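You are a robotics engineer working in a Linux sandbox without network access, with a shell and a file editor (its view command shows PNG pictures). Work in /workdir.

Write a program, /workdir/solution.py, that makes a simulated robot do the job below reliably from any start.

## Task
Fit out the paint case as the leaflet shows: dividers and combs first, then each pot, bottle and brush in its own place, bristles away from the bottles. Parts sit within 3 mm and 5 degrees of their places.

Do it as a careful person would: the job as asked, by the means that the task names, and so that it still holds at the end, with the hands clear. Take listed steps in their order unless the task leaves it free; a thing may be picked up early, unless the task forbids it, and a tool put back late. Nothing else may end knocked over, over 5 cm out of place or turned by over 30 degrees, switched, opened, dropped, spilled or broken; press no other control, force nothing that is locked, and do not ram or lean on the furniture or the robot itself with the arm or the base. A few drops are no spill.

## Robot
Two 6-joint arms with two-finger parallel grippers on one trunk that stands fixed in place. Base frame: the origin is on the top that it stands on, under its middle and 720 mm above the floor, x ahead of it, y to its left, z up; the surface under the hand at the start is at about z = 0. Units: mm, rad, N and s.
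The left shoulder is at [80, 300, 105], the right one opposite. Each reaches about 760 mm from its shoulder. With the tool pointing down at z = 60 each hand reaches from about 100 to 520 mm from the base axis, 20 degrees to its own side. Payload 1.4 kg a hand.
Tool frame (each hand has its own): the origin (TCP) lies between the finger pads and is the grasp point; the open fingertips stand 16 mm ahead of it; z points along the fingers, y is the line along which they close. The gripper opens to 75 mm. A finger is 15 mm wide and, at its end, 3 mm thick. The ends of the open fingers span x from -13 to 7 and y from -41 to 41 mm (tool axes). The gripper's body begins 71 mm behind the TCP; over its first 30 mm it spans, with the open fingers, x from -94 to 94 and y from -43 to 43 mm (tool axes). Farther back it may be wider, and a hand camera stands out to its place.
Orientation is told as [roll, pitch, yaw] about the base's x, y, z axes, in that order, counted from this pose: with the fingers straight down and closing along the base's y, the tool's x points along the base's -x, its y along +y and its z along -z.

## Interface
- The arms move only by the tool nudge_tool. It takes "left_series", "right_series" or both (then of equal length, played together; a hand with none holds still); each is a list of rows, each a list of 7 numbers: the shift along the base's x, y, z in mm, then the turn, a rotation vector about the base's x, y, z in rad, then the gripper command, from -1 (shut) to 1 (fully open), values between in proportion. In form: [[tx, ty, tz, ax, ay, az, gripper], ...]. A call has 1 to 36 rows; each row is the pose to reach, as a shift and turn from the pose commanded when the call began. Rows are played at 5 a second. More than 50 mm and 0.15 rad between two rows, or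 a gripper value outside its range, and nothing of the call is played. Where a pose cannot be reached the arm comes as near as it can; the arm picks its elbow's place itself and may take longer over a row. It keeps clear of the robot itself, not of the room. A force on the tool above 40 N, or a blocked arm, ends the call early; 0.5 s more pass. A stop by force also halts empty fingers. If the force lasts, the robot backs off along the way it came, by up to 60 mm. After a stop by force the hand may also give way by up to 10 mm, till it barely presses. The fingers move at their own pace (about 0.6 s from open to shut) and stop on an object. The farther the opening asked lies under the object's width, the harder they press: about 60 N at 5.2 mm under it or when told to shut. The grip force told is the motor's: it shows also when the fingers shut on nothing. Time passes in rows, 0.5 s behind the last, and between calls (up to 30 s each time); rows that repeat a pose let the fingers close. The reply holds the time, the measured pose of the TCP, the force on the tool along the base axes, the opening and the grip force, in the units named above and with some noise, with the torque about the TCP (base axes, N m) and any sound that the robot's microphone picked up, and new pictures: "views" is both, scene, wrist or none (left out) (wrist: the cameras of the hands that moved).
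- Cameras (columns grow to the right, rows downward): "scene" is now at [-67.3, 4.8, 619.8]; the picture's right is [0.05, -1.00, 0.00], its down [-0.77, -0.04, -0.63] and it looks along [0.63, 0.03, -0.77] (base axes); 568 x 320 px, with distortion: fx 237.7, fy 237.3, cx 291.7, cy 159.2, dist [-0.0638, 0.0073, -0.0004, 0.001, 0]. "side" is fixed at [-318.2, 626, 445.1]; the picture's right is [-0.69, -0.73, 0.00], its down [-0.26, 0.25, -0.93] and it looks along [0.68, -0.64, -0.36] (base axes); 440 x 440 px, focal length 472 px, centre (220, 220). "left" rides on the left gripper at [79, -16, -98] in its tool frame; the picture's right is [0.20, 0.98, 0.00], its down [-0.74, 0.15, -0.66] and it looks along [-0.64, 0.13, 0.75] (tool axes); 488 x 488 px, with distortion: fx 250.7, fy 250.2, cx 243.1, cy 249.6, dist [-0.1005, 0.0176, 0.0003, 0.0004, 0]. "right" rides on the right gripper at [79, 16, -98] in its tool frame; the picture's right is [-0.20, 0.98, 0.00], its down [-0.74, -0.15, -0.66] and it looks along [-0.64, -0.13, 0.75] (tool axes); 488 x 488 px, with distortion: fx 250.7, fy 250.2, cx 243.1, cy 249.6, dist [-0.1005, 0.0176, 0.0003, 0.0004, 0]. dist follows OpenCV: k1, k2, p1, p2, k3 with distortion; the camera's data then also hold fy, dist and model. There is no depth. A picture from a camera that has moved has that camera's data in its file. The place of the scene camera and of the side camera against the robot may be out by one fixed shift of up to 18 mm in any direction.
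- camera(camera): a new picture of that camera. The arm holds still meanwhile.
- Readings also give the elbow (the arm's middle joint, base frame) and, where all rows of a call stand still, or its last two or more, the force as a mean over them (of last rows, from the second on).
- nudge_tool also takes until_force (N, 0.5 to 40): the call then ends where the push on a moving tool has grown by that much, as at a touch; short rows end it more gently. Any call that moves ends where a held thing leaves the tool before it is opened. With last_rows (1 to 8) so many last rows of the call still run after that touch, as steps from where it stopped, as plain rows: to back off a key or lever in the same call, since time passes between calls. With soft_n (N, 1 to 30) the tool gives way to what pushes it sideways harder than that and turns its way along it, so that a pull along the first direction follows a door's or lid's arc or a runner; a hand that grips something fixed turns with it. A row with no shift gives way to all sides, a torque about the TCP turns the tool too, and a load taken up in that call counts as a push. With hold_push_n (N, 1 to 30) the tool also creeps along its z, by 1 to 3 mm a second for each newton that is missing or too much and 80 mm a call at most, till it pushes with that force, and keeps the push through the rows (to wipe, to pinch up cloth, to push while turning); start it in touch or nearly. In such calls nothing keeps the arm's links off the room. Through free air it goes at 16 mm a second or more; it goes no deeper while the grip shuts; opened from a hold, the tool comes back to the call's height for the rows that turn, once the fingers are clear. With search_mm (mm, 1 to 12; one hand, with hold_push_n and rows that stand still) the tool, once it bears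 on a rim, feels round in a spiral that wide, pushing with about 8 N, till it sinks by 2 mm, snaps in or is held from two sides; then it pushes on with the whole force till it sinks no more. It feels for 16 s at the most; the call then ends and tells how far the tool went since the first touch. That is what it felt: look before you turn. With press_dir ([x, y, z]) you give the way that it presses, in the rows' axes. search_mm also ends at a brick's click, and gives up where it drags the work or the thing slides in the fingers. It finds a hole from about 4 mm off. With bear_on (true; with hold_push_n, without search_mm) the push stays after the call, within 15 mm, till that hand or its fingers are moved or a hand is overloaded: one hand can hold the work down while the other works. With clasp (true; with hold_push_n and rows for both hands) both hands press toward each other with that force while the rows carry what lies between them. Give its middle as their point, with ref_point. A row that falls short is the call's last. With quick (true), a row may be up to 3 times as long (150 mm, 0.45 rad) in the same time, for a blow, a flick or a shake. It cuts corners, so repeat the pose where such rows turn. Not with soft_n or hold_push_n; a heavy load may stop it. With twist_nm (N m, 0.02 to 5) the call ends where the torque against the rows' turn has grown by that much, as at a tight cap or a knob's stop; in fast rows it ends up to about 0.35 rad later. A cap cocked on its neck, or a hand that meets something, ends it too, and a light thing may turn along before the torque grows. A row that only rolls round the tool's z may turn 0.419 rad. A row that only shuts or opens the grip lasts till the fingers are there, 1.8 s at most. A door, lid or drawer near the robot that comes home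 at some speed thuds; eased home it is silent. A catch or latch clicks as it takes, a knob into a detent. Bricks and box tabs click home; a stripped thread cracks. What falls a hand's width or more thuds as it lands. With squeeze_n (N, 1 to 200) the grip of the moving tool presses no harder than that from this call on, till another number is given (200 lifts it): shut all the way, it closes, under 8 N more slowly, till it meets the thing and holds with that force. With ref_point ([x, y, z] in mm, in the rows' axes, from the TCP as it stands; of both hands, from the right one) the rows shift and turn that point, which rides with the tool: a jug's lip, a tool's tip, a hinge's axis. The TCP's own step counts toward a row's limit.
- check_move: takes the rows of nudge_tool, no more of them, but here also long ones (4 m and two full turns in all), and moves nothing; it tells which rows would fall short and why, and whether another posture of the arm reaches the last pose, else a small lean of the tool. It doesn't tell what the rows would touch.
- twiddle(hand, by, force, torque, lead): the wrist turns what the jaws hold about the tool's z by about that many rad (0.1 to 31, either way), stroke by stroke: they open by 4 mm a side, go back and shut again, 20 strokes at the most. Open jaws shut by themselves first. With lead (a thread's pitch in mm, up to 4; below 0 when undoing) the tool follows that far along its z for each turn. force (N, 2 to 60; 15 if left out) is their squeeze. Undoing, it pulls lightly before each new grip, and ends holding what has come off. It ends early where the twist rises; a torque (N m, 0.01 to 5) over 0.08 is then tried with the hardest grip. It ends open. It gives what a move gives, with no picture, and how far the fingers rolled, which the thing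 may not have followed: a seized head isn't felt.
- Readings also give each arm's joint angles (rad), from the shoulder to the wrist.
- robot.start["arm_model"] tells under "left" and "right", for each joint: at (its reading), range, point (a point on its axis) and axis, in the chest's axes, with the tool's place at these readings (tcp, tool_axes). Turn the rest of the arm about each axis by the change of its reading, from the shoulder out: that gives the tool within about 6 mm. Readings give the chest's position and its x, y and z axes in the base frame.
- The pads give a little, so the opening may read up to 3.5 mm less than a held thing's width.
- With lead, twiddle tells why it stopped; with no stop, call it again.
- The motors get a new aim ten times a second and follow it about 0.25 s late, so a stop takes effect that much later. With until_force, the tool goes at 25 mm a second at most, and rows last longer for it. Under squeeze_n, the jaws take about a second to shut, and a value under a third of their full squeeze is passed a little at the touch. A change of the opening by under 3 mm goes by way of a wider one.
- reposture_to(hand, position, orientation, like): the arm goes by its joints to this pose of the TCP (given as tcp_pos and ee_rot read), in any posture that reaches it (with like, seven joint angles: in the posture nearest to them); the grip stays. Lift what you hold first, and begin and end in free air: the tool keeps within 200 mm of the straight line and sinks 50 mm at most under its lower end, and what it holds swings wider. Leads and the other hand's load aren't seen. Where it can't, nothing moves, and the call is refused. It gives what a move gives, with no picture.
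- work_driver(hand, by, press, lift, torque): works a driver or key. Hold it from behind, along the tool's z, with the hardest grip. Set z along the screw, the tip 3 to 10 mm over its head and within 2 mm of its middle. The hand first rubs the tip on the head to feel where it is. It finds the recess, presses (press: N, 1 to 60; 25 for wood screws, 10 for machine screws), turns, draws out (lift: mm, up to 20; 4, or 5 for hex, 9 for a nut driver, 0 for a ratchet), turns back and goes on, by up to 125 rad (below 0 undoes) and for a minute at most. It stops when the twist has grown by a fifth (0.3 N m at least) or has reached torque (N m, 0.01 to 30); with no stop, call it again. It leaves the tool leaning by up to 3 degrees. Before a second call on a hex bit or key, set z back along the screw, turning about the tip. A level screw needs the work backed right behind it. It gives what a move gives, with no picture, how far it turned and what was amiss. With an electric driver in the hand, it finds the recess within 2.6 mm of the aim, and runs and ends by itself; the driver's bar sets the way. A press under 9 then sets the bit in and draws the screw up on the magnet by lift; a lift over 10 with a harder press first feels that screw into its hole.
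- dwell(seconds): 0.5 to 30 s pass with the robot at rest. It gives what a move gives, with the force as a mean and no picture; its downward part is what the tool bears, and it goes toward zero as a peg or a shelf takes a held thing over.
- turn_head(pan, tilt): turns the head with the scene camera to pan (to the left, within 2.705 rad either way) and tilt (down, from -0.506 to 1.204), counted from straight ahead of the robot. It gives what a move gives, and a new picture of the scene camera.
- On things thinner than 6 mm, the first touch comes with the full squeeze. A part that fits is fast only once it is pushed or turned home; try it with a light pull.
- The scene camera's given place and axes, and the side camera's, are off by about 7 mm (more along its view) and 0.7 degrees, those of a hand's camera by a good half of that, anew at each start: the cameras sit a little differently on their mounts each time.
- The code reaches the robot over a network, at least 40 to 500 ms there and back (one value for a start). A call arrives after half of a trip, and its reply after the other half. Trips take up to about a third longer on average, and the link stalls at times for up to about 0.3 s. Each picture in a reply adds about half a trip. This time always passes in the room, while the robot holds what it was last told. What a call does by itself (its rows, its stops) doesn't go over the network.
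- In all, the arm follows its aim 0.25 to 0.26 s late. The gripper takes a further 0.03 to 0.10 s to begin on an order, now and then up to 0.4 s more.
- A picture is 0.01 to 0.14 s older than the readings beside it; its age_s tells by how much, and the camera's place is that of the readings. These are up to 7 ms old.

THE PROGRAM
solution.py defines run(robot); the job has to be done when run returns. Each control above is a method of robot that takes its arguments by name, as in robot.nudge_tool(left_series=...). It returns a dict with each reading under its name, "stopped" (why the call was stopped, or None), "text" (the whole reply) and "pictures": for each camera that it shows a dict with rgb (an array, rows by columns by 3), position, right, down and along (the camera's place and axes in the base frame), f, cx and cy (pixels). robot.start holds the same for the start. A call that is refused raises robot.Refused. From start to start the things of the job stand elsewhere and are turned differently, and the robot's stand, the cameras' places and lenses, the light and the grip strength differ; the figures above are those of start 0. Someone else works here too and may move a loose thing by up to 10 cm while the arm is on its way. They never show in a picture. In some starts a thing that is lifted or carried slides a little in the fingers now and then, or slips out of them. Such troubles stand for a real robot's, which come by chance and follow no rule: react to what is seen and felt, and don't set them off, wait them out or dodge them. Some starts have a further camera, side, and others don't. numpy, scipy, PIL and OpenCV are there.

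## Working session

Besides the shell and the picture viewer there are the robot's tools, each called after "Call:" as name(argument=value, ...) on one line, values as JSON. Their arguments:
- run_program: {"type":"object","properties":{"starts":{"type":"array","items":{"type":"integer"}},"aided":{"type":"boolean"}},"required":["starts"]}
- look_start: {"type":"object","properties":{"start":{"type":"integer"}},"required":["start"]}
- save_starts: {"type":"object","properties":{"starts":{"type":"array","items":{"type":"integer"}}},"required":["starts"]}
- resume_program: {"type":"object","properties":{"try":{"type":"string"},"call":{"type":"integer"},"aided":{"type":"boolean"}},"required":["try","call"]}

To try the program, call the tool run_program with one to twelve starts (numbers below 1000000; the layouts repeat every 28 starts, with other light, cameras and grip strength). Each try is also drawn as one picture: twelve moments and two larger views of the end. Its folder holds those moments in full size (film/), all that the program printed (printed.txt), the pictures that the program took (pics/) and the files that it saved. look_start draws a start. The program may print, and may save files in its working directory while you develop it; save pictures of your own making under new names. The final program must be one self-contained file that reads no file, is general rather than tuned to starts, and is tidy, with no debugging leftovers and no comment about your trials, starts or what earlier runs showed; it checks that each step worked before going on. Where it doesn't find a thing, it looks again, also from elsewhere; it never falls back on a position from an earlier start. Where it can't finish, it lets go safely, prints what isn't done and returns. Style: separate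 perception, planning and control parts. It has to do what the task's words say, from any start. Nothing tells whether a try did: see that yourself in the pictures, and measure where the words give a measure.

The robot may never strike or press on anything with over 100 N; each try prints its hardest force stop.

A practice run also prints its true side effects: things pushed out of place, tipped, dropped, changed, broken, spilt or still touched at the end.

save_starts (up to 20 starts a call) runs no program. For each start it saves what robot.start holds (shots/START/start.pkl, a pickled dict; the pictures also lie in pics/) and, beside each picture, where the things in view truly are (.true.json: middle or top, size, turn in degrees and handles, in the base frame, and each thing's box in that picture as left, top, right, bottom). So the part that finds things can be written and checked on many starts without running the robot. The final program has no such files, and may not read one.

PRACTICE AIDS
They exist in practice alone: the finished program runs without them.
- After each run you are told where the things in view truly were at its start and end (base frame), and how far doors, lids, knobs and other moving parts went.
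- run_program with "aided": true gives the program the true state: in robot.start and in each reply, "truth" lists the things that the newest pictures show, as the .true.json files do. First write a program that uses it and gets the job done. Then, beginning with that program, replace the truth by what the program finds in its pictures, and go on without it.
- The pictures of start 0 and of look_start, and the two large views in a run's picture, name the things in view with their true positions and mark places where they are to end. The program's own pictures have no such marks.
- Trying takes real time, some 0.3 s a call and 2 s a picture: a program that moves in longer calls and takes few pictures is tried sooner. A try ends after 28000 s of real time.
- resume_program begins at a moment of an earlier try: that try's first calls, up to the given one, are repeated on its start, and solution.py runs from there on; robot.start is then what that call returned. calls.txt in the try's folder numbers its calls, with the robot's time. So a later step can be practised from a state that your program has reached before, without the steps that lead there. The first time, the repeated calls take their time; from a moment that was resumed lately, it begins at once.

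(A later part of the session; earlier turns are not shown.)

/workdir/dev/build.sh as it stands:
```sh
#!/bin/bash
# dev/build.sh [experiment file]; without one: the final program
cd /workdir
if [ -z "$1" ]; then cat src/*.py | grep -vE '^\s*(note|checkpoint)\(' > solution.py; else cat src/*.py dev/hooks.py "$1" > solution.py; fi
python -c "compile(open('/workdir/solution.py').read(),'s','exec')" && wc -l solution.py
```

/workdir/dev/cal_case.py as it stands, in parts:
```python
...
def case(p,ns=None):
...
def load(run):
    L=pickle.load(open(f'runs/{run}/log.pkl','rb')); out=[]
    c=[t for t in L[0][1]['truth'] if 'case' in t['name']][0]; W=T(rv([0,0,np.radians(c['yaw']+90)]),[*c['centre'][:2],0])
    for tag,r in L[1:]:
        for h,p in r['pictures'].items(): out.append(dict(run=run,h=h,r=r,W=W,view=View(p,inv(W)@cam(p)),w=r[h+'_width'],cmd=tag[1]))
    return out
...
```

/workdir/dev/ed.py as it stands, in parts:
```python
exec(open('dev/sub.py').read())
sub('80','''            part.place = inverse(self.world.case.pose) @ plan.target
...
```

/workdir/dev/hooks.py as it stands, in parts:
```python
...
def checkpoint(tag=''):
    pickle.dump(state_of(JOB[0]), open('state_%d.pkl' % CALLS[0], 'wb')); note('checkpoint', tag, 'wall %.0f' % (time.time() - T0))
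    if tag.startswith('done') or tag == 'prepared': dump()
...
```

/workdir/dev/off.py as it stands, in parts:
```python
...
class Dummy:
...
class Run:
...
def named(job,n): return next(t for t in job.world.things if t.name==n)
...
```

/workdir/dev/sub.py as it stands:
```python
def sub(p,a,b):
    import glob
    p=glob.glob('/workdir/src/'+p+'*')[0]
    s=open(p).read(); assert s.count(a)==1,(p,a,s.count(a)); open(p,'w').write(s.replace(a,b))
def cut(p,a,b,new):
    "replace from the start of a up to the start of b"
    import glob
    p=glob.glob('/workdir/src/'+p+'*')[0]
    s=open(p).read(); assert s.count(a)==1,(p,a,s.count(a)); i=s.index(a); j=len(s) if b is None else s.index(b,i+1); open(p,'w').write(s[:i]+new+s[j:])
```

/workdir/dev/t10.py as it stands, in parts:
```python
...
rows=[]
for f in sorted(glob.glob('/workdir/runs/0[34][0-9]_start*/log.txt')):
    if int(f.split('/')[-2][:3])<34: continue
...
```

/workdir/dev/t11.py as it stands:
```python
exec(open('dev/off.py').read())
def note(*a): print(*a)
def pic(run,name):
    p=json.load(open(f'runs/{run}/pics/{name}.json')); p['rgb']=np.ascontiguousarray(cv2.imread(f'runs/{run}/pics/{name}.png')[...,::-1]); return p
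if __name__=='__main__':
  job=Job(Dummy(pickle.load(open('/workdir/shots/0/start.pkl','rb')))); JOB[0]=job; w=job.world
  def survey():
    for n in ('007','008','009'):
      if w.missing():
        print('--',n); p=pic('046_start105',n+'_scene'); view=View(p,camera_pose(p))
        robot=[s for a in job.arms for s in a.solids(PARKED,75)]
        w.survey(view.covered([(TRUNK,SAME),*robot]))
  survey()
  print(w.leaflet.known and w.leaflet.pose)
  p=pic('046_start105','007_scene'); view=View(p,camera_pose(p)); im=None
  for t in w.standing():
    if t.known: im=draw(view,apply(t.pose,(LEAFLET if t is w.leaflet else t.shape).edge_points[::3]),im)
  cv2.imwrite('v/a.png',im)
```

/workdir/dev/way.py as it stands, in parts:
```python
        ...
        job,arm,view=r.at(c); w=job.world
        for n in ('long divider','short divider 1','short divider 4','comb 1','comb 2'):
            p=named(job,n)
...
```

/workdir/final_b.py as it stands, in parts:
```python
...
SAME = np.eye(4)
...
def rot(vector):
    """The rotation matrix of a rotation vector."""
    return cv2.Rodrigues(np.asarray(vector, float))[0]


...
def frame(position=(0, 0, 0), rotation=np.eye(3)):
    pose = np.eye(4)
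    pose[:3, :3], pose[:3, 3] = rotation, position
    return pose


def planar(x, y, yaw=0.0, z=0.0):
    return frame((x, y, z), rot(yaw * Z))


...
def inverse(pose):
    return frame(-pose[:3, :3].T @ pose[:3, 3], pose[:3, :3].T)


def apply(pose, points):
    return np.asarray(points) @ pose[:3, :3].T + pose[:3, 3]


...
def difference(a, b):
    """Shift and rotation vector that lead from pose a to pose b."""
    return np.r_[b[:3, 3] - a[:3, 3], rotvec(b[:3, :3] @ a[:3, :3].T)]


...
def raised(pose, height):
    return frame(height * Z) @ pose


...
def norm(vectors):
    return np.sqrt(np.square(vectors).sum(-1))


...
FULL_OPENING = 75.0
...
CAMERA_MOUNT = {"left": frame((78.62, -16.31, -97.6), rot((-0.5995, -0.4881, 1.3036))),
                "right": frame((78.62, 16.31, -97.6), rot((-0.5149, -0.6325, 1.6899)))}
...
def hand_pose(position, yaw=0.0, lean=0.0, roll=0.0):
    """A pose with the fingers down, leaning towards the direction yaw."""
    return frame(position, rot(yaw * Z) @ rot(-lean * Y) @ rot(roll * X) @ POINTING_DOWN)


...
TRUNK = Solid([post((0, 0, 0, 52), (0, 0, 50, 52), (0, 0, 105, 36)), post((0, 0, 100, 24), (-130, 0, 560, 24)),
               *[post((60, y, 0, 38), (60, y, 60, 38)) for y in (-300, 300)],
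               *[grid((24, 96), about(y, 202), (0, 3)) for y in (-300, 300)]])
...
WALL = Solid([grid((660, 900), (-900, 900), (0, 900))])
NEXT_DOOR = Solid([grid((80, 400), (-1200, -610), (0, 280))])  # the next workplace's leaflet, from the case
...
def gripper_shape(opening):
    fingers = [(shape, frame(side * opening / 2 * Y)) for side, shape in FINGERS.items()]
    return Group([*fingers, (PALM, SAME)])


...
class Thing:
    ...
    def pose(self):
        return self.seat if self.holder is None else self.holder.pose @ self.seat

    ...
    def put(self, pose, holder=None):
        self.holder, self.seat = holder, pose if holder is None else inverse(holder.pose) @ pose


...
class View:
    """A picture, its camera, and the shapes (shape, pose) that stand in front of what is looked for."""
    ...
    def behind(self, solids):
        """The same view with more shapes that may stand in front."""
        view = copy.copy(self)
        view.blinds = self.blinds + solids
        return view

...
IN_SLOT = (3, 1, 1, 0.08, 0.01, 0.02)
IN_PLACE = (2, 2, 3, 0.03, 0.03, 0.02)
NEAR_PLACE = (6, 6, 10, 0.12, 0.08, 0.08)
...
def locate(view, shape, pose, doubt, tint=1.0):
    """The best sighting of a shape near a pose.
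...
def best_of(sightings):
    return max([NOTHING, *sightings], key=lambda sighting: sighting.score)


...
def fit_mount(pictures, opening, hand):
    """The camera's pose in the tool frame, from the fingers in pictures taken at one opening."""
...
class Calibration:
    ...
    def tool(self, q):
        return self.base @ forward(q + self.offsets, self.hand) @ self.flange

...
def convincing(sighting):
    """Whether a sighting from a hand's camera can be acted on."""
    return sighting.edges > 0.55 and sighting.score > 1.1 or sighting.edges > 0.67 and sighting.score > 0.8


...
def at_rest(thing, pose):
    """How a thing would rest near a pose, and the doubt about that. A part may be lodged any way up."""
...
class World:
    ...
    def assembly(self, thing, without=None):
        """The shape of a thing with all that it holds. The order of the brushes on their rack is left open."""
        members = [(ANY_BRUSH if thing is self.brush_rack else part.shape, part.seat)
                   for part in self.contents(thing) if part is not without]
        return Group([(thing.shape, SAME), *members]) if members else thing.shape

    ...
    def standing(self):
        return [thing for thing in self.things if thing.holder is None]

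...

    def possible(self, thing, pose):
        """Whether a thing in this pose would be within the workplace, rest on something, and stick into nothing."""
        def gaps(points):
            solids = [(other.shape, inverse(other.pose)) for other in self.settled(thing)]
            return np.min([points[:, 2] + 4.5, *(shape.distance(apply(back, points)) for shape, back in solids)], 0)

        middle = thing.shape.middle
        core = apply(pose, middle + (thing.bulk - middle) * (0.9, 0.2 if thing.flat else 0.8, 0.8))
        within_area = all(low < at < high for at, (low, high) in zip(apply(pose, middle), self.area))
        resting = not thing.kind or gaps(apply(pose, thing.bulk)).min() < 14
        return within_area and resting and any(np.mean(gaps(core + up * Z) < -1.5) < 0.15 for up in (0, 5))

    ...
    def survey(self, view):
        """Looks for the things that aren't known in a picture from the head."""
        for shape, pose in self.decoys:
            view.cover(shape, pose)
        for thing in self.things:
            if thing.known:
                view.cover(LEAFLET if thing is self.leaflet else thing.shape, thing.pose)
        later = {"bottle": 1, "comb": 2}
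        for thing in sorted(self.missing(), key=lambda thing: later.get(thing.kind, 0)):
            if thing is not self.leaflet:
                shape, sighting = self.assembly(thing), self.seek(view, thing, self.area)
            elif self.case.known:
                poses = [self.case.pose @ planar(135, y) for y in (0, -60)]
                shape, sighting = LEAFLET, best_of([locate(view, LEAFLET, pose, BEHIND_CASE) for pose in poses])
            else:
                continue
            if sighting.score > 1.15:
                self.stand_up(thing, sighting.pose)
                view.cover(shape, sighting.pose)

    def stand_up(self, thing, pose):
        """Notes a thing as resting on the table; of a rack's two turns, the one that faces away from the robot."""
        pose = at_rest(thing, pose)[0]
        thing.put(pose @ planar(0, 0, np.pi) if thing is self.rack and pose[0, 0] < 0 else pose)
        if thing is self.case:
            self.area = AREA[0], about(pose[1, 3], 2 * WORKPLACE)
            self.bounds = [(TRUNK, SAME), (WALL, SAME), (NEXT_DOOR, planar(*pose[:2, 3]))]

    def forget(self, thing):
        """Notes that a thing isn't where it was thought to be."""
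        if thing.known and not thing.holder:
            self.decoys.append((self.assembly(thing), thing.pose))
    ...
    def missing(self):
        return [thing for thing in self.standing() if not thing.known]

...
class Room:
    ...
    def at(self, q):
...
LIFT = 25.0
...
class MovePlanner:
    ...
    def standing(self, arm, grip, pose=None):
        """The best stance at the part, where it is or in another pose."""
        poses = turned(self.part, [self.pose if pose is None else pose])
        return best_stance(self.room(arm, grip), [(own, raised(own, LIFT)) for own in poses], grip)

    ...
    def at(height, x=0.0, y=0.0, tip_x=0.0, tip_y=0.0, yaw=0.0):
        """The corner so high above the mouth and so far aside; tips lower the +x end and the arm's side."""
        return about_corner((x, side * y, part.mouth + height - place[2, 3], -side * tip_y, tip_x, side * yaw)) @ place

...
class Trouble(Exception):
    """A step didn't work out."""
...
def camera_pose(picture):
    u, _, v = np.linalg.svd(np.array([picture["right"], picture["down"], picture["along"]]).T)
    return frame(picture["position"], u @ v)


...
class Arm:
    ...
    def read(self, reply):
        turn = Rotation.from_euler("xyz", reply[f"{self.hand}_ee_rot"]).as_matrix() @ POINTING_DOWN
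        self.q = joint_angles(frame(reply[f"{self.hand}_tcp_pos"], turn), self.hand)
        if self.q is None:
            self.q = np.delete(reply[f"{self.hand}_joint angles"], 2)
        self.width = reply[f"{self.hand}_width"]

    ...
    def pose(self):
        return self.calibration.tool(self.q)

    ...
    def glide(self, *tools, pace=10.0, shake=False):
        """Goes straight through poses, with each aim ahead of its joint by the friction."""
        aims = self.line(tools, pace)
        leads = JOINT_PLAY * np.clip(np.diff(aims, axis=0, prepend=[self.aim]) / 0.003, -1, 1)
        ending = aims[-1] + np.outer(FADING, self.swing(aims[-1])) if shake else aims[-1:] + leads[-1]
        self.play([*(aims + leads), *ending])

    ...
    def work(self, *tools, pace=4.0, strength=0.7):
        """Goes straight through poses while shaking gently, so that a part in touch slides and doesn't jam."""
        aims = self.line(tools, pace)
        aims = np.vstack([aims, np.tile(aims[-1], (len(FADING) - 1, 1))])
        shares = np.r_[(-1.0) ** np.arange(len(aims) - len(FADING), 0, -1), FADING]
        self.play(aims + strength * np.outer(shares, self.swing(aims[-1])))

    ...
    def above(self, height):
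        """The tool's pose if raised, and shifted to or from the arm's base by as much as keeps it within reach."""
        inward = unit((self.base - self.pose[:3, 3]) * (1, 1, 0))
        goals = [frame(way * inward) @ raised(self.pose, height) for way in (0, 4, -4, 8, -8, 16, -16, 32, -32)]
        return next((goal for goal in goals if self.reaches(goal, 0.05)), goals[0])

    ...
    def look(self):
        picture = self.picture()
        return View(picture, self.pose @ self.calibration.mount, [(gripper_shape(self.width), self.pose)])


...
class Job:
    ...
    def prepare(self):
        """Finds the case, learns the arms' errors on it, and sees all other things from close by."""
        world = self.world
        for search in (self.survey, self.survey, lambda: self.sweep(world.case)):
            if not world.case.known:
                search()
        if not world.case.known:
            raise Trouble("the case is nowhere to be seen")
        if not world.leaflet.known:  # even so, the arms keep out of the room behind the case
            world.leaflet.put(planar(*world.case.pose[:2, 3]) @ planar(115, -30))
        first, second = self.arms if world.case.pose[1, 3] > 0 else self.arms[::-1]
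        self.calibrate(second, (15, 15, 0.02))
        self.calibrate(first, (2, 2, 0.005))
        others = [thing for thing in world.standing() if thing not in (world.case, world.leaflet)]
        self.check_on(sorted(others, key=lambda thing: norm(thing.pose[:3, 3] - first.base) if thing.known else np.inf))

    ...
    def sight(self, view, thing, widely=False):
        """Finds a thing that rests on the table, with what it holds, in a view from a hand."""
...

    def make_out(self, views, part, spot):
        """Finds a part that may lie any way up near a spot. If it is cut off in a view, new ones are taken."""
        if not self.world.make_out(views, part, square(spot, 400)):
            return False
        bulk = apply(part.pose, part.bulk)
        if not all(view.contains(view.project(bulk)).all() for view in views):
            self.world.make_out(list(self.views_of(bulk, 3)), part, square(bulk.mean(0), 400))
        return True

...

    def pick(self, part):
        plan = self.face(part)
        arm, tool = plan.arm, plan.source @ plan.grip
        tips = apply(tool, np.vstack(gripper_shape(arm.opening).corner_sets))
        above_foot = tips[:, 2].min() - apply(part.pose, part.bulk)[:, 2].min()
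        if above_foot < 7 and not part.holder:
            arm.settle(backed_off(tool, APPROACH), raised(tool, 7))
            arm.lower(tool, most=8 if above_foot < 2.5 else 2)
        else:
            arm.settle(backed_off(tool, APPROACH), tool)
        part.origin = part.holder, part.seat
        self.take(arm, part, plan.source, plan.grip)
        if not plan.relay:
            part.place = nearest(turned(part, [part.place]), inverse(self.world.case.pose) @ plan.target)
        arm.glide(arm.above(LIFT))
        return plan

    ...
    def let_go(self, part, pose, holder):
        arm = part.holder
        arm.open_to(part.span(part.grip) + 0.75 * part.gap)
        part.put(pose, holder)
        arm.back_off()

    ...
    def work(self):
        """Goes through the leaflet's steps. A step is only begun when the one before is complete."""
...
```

```bash
cd /workdir && export OMP_NUM_THREADS=1 && cp -r src src_bak12 && python - <<'EOF'
exec(open('dev/sub.py').read())
sub('55','''    def possible(self, thing, pose):''','''    def behind_leaflet(self, point):
        """Whether the leaflet hides a point. What seems to stand there is one of its drawings."""
        local = apply(inverse(self.leaflet.pose), point) if self.leaflet.known else np.zeros(3)
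        return local[0] > 15 and abs(local[1]) < 180

    def possible(self, thing, pose):''')
sub('55','''        middle = thing.shape.middle
        core =''','''        middle = thing.shape.middle
        if self.behind_leaflet(apply(pose, middle)):
            return False
        core =''')
sub('55','''        for thing in sorted(self.missing(), key=lambda thing: later.get(thing.kind, 0)):
            if thing is not self.leaflet:''','''        for thing in sorted(self.standing(), key=lambda thing: later.get(thing.kind, 0)):
            if thing.known:
                continue
            if thing is not self.leaflet:''')
sub('55','''            self.bounds = [(TRUNK, SAME), (WALL, SAME), (NEXT_DOOR, planar(*pose[:2, 3]))]
''','''            self.bounds = [(TRUNK, SAME), (WALL, SAME), (NEXT_DOOR, planar(*pose[:2, 3]))]
        for other in self.standing() if thing is self.leaflet else ():
            if other.known and self.behind_leaflet(other.pose[:3, 3]):
                other.seat = None
''')
sub('80','world.leaflet.put(planar(*world.case.pose[:2, 3]) @ planar(115, -30))','world.stand_up(world.leaflet, planar(*world.case.pose[:2, 3]) @ planar(115, -30))')
sub('45','IN_PLACE = (','WEDGED = (4, 2, 3, 0.05, 0.03, 0.03)\nIN_PLACE = (')
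sub('80','''    def make_out(self, views, part, spot):''','''    def hangs_on(self, view, part):
        """Whether a view shows that its rack has come along with a lifted divider."""
        rack, seat = part.origin
        view, shape = view.behind([(part.shape, part.pose)]), self.world.assembly(rack)
        poses = [part.pose @ frame(rotation=rot(tilt * X)) @ inverse(seat) for tilt in (-0.17, 0, 0.17)]
        hanging = best_of([locate(view, shape, pose, WEDGED) for pose in poses])
        note("hanging", hanging.edges, hanging.score, hanging.pose is not None and difference(part.pose, hanging.pose @ seat))
        if not convincing(hanging) or norm(difference(part.pose, hanging.pose @ seat)[:3]) > 11:
            return False
        return hanging.score > locate(view, shape, *at_rest(rack, rack.pose)).score

    def make_out(self, views, part, spot):''')
sub('80','''    def pick(self, part):''','''    def lift(self, part):
        """Lifts a part that has just been gripped. A rack that wedges on it is shaken off just above the table."""
        arm, (holder, seat) = part.holder, part.origin
        low, high = arm.pose, arm.above(LIFT)
        for height in (11, 7, 0):
            arm.glide(high)
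            if holder is not self.world.rack or not self.hangs_on(arm.look(), part):
                return
            print(f"The {holder.name} hangs on the {part.name}.")
            arm.work(raised(low, height))
        self.let_go(part, holder.pose @ seat, holder)
        raise Trouble(f"the {part.name} doesn't come out of its slot")

    def pick(self, part):''')
sub('80','''        arm.glide(arm.above(LIFT))
        return plan''','''        self.lift(part)
        return plan''')
EOF
sed -i '/^  p=pic(.046_start105.,.007_scene.); view/,$d' dev/t11.py
cat >> dev/t11.py <<'EOF'
  print([t.name for t in w.missing()]); survey()
  w.stand_up(w.leaflet, planar(*w.case.pose[:2, 3]) @ planar(115, -30)); print(w.leaflet.pose,[t.name for t in w.missing()])
EOF
cat > dev/t12.py <<'EOF'
__name__='x'
exec(open('dev/t11.py').read())
if sys.argv[1]=='pos':
    run='046_start106'
    job=Job(Dummy(pickle.load(open('/workdir/shots/0/start.pkl','rb')))); JOB[0]=job; w=job.world
    names=sorted(f.split('/')[-1][:-4] for f in glob.glob(f'runs/{run}/pics/0[3-7]?_left.png'))[:6]
    mount=fit_mount([pic(run,n) for n in names],FULL_OPENING,'left')
    w.case.put(planar(385,155)); w.rack.put(planar(416,449,0.2))
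    for k in (1,2,3): p=named(job,f'short divider {k}'); p.holder,p.seat=w.case,p.places[k-1]
    p=named(job,'short divider 4'); p.origin=p.holder,p.seat
    for n in ('254','277','280','227'):
        P=pic(run,n+'_left'); tool=camera_pose(P)@inverse(CAMERA_MOUNT['left']); view=View(P,tool@mount,[(gripper_shape(4),tool)])
        for lean in (0.15,0.3):
            p.put(tool@inverse(hand_pose((3,0,29),0,lean))); t=time.time(); print(n,lean,p.pose[:3,2],job.hangs_on(view,p),time.time()-t)
else:
    for run in sys.argv[1:]:
        R=Run(run); L=open(R.dir+'/log.txt').read().splitlines()
        for k in range(1,6):
            c0=int([l for l in L if f'plan short divider {k}' in l][0].split()[0]); c=min(c for c in R.looks if c>c0)
            job,arm,view=R.at(c); p=named(job,f'short divider {k}')
            if p.holder is not job.world.rack or not job.sight(view,p.holder): continue
            p.origin=p.holder,p.seat; p.put(raised(p.pose,21)); print(run,k,job.hangs_on(view,p))
EOF
python dev/t11.py > v/o1.txt 2>&1 & python dev/t12.py pos > v/o2.txt 2>&1 & python dev/t12.py 044_start77 044_start78 > v/o3.txt 2>&1 & python dev/t12.py 044_start80 044_start85 > v/o4.txt 2>&1; wait; tail -n +14 v/o1.txt; cat v/o2.txt v/o3.txt v/o4.txt
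```

```text
-- 008
found stand [194.78 196.39   0.98] 0.7685352622061483 1.1564027375869044
found purple pot [270.07 -59.7    0.63] 0.9263803680981595 1.17382159336158
-- 009
found leaflet [531.88 179.9    4.2 ] 0.9911894273127754 1.2196114273408538
found brown bottle [ 483.04 -107.45    0.94] 0.9765625 1.3290225451355149
found comb 1 [244.9  235.02   0.76] 0.8735177865612648 1.443714291307623
found comb 2 [ 89.62 119.16   0.75] 0.87890625 1.2302667350676895
[[  1.    -0.     0.   532.99]
 [  0.     1.     0.   180.  ]
 [  0.     0.     1.     0.  ]
 [  0.     0.     0.     1.  ]]
[]
[[  1.     0.     0.   490.92]
 [  0.     1.     0.   182.08]
 [  0.     0.     1.     0.  ]
 [  0.     0.     0.     1.  ]] []
hanging 0.5712050078247262 1.3964106386247315 [-5.83 -3.79  4.16 -0.22  0.   -0.02]
254 0.15 [-0.04 -0.02  1.  ] True 1.0986640453338623
hanging 0.5413005272407733 1.1858153492908705 [ 4.62  1.38  0.05 -0.21  0.01 -0.01]
254 0.3 [ 0.11 -0.02  0.99] False 0.9655055999755859
hanging 0.45588235294117646 1.0358591243791129 [ -9.39  -1.16 -12.39   0.02  -0.04   0.01]
277 0.15 [-0.04 -0.02  1.  ] False 1.1577425003051758
hanging 0.39751552795031053 1.0375475130414438 [ -5.86  -1.57 -13.36  -0.04  -0.06  -0.01]
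277 0.3 [ 0.11 -0.02  0.99] False 0.6553044319152832
hanging 0.3528481012658228 0.6928486116443061 [-6.15  0.92  1.76 -0.19 -0.02 -0.01]
280 0.15 [-0.03 -0.02  1.  ] False 1.033186435699463
hanging 0.312 0.7438929657775168 [-16.19   0.94  -3.88  -0.12   0.01  -0.07]
280 0.3 [ 0.12 -0.02  0.99] False 0.9790573120117188
hanging 0.45 0.4997247068078078 [-2.78 -0.01 -9.36 -0.06 -0.01 -0.03]
227 0.15 [-0.03 -0.02  1.  ] False 0.7571208477020264
hanging 0.31 0.44484964912021946 [-4.47 -0.45 -3.91 -0.11 -0.   -0.  ]
227 0.3 [ 0.12 -0.02  0.99] False 0.8808693885803223
hanging 0.8526315789473684 1.880614449316857 [ -0.04   0.13 -20.59   0.     0.    -0.  ]
044_start77 1 False
hanging 0.49801324503311256 1.5032649262697262 [-5.6   1.03 -4.64  0.17 -0.01  0.02]
044_start77 2 False
hanging 0.5097560975609756 1.4953005805456274 [ -6.15  -2.04 -12.1   -0.11  -0.02  -0.04]
044_start77 3 False
hanging 0.5890625 1.761709451474211 [-6.18 -1.66 -9.29 -0.09 -0.03 -0.03]
044_start77 4 False
hanging 0.7745454545454545 1.8767098030538816 [ -2.42  -2.9  -12.87  -0.03  -0.02  -0.01]
044_start77 5 False
hanging 0.7747957992998833 1.804512826868931 [  0.13   0.25 -20.35   0.     0.01  -0.  ]
044_start78 1 False
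hanging 0.5179760319573902 1.5247136867179758 [-6.15  0.44 -3.99  0.17  0.03  0.01]
044_start78 2 False
hanging 0.48324022346368717 1.4530395665136235 [-8.59  0.09 -6.13 -0.01  0.   -0.  ]
044_start78 3 False
hanging 0.5321637426900585 1.7051541164457795 [-4.56 -1.21 -5.74 -0.12 -0.06 -0.04]
044_start78 4 False
hanging 0.5125 1.692182048567198 [-9.09 -2.08 -2.33 -0.11 -0.07 -0.06]
044_start78 5 False
hanging 0.7551724137931034 1.7630398050016394 [ -3.25  -0.15 -19.95   0.01  -0.01   0.01]
044_start80 1 False
hanging 0.6060606060606061 1.5998134994287538 [-6.16  2.73 -8.73  0.09 -0.01  0.02]
044_start80 2 False
hanging 0.4946236559139785 1.5727239026113684 [ -6.02   1.91 -11.95  -0.04  -0.    -0.  ]
044_start80 3 False
hanging 0.5433070866141733 1.7478875756878647 [-5.73 -1.18 -5.33 -0.07 -0.03 -0.03]
044_start80 4 False
hanging 0.565677966101695 1.7688814899024285 [-6.75 -1.38 -3.25 -0.11 -0.05 -0.05]
044_start80 5 False
hanging 0.7834691501746216 1.8374314382728527 [ -0.21   0.17 -20.68   0.    -0.     0.  ]
044_start85 1 False
hanging 0.5037593984962406 1.5598188922652463 [ -7.37   4.02 -13.19   0.05  -0.03   0.02]
044_start85 2 False
hanging 0.48460508701472554 1.5769464145057484 [-6.75  0.52 -7.11 -0.06 -0.02 -0.03]
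044_start85 3 False
hanging 0.6259780907668232 1.7162182558178611 [ -7.13   1.7  -11.74  -0.02  -0.03  -0.  ]
044_start85 4 False
hanging 0.5818540433925049 1.7859597572742 [-5.86  1.65 -3.29 -0.13 -0.01 -0.04]
044_start85 5 False
```

```bash
cd /workdir && export OMP_NUM_THREADS=1 && python - <<'EOF'
exec(open('dev/sub.py').read())
cut('80','''        poses = [part.pose @ frame(rotation=rot(tilt * X))''','''    def make_out(self, views, part, spot):''','''        poses = [part.pose @ frame(rotation=rot(tilt * X)) @ inverse(seat) for tilt in (-0.2, 0, 0.2)]
        hanging = best_of([locate(view, shape, pose, WEDGED) for pose in poses])
        standing = locate(view, shape, *at_rest(rack, rack.pose))
        note("hanging", np.array([hanging.edges, hanging.score, standing.edges, standing.score]), hanging.pose is not None and difference(part.pose, hanging.pose @ seat))
        if hanging.edges < 0.42 or hanging.edges + hanging.score < standing.edges + standing.score:
            return False
        return difference(part.pose, hanging.pose @ seat)[2] > -9

''')
EOF
sed -i 's/t=time.time(); print(n,lean/w.rack.put(raised(p.pose,-21)@inverse(p.origin[1])); t=time.time(); print(n,lean/; s/^if sys.argv\[1\]==.pos.:/if sys.argv[1]=="pos":\n    at_rest=lambda t,pose:(pose,resting_doubt(t,SAME))/; s/for lean in (0.15,0.3)/for lean in (0,0.15,0.15,0.3)/' dev/t12.py
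python dev/t12.py pos > v/o2.txt 2>&1 & python dev/t12.py 044_start77 044_start78 > v/o3.txt 2>&1 & python dev/t12.py 044_start80 044_start85 > v/o4.txt 2>&1; wait; cat v/o2.txt v/o3.txt v/o4.txt | paste - -
```

```text
hanging [0.56 1.43 0.29 1.03] [-6.73  0.08  1.39 -0.26  0.03 -0.02]	254 0 [-0.19 -0.02  0.98] True 1.4125621318817139
hanging [0.58 1.42 0.4  1.01] [-5.88  1.97  3.37 -0.21 -0.   -0.01]	254 0.15 [-0.04 -0.02  1.  ] True 0.8724062442779541
hanging [0.58 1.39 0.34 1.06] [-5.89  1.97  3.38 -0.21 -0.   -0.01]	254 0.15 [-0.04 -0.02  1.  ] True 0.6160972118377686
hanging [0.48 1.18 0.31 1.03] [-1.43 -4.14  4.74 -0.23 -0.1   0.02]	254 0.3 [ 0.11 -0.02  0.99] True 0.6654531955718994
hanging [0.43 0.99 0.43 1.31] [-14.75  -0.72  -9.25  -0.18   0.08  -0.07]	277 0 [-0.19 -0.02  0.98] False 0.9272201061248779
hanging [0.37 1.05 0.52 1.42] [-11.19  -4.45  -4.25  -0.19  -0.02  -0.05]	277 0.15 [-0.04 -0.02  1.  ] False 1.1372020244598389
hanging [0.49 1.09 0.52 1.42] [-12.68  -4.12  -3.91  -0.2   -0.05  -0.07]	277 0.15 [-0.04 -0.02  1.  ] False 1.0045535564422607
hanging [0.38 1.02 0.38 1.19] [ -5.79  -1.46 -13.16  -0.03  -0.06  -0.03]	277 0.3 [ 0.11 -0.02  0.99] False 0.8173472881317139
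hanging [0.27 0.61 0.34 0.97] [-8.47  1.27 -7.45 -0.18  0.02 -0.02]	280 0 [-0.18 -0.02  0.98] False 0.6932392120361328
hanging [0.4  0.76 0.47 1.04] [-17.07   2.42  -3.47  -0.14   0.    -0.05]	280 0.15 [-0.03 -0.02  1.  ] False 0.670529842376709
hanging [0.33 0.67 0.44 0.99] [-5.44  1.3   0.13 -0.1  -0.01  0.03]	280 0.15 [-0.03 -0.02  1.  ] False 0.5834708213806152
hanging [0.33 0.69 0.34 0.93] [-3.91  0.98  1.08 -0.19 -0.02 -0.01]	280 0.3 [ 0.12 -0.02  0.99] False 0.9327306747436523
hanging [0.35 0.43 0.32 0.62] [-6.67  0.75 -8.42 -0.08  0.01 -0.06]	227 0 [-0.18 -0.02  0.98] False 1.0990791320800781
hanging [0.43 0.47 0.45 0.61] [-7.09 -4.29  0.78 -0.04 -0.05 -0.02]	227 0.15 [-0.03 -0.02  1.  ] False 0.8394105434417725
hanging [0.43 0.5  0.35 0.51] [-4.   -1.7  -6.88  0.   -0.01 -0.  ]	227 0.15 [-0.03 -0.02  1.  ] True 0.579963207244873
hanging [0.36 0.45 0.34 0.53] [-7.24 -4.11 -1.37 -0.07  0.01 -0.04]	227 0.3 [ 0.12 -0.02  0.99] False 0.5321455001831055
hanging [0.85 1.89 0.86 2.04] [ -0.04   0.12 -20.62   0.     0.    -0.  ]	044_start77 1 False
hanging [0.52 1.5  0.81 2.03] [-5.4   1.04 -4.51  0.17 -0.01  0.02]	044_start77 2 False
hanging [0.53 1.53 0.76 1.98] [-9.86  0.5  -7.22 -0.01  0.01 -0.  ]	044_start77 3 False
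hanging [0.61 1.73 0.81 1.91] [-3.91 -1.33 -8.47 -0.1  -0.03 -0.03]	044_start77 4 False
hanging [0.65 1.75 0.89 1.95] [-3.98 -0.64 -9.22 -0.07 -0.03 -0.03]	044_start77 5 False
hanging [0.77 1.82 0.78 1.94] [  0.14   0.24 -20.37   0.     0.01  -0.  ]	044_start78 1 False
hanging [0.52 1.54 0.67 1.82] [-6.13  0.45 -3.97  0.17  0.03  0.01]	044_start78 2 False
hanging [0.48 1.44 0.65 1.84] [ -6.12  -0.98 -10.94  -0.04  -0.03  -0.02]	044_start78 3 False
hanging [0.58 1.62 0.64 1.87] [-6.94 -4.04 -6.91 -0.01 -0.02 -0.01]	044_start78 4 False
hanging [0.77 1.76 0.7  1.83] [ -0.12  -0.07 -20.12   0.    -0.02  -0.  ]	044_start78 5 False
hanging [0.83 1.83 0.83 1.94] [ -0.12   0.13 -20.44   0.     0.     0.  ]	044_start80 1 False
hanging [0.56 1.64 0.82 1.98] [-4.23  1.   -1.36  0.21  0.01  0.02]	044_start80 2 False
hanging [0.56 1.53 0.59 1.84] [-8.92  3.78 -6.23  0.03 -0.01  0.01]	044_start80 3 False
hanging [0.55 1.7  0.79 1.92] [-8.92 -1.68 -4.67 -0.07 -0.04 -0.03]	044_start80 4 False
hanging [0.57 1.74 0.88 1.99] [-6.33 -0.68 -4.52 -0.11 -0.05 -0.05]	044_start80 5 False
hanging [0.79 1.83 0.79 1.97] [ -0.2    0.16 -20.7    0.    -0.     0.  ]	044_start85 1 False
hanging [0.49 1.54 0.78 1.97] [ -3.88   3.37 -12.82   0.06  -0.02   0.01]	044_start85 2 False
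hanging [0.53 1.58 0.75 1.89] [ -7.81   1.27 -10.59  -0.03  -0.02  -0.01]	044_start85 3 False
hanging [0.63 1.66 0.8  1.9 ] [ -2.93   1.42 -14.11   0.    -0.02   0.  ]	044_start85 4 False
hanging [0.58 1.74 0.86 1.91] [-5.76  1.74 -3.55 -0.13 -0.01 -0.04]	044_start85 5 False
```

```bash
cd /workdir && export OMP_NUM_THREADS=1 && sed -i 's/if hanging.edges < 0.42 or/if hanging.score < 0.9 or/' src/80_job.py && dev/build.sh && awk 'length>120' solution.py; python dev/unused.py solution.py; grep -c "note(\|checkpoint(" solution.py; python -c "import solution" && cp solution.py final_c.py && diff final_b.py final_c.py | grep '^>'
```

```text
2810 solution.py
once []
attrs never read set()
undefined set()
0
> WEDGED = (4, 2, 3, 0.05, 0.03, 0.03)
>     def behind_leaflet(self, point):
>         """Whether the leaflet hides a point. What seems to stand there is one of its drawings."""
>         local = apply(inverse(self.leaflet.pose), point) if self.leaflet.known else np.zeros(3)
>         return local[0] > 15 and abs(local[1]) < 180
> 
>         if self.behind_leaflet(apply(pose, middle)):
>             return False
>         for thing in sorted(self.standing(), key=lambda thing: later.get(thing.kind, 0)):
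>             if thing.known:
>                 continue
>         for other in self.standing() if thing is self.leaflet else ():
>             if other.known and self.behind_leaflet(other.pose[:3, 3]):
>                 other.seat = None
>             world.stand_up(world.leaflet, planar(*world.case.pose[:2, 3]) @ planar(115, -30))
>     def hangs_on(self, view, part):
>         """Whether a view shows that its rack has come along with a lifted divider."""
>         rack, seat = part.origin
>         view, shape = view.behind([(part.shape, part.pose)]), self.world.assembly(rack)
>         poses = [part.pose @ frame(rotation=rot(tilt * X)) @ inverse(seat) for tilt in (-0.2, 0, 0.2)]
>         hanging = best_of([locate(view, shape, pose, WEDGED) for pose in poses])
>         standing = locate(view, shape, *at_rest(rack, rack.pose))
>         if hanging.score < 0.9 or hanging.edges + hanging.score < standing.edges + standing.score:
>             return False
>         return difference(part.pose, hanging.pose @ seat)[2] > -9
> 
>     def lift(self, part):
>         """Lifts a part that has just been gripped. A rack that wedges on it is shaken off just above the table."""
>         arm, (holder, seat) = part.holder, part.origin
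>         low, high = arm.pose, arm.above(LIFT)
>         for height in (11, 7, 0):
>             arm.glide(high)
>             if holder is not self.world.rack or not self.hangs_on(arm.look(), part):
>                 return
>             print(f"The {holder.name} hangs on the {part.name}.")
>             arm.work(raised(low, height))
>         self.let_go(part, holder.pose @ seat, holder)
>         raise Trouble(f"the {part.name} doesn't come out of its slot")
> 
>         self.lift(part)
```

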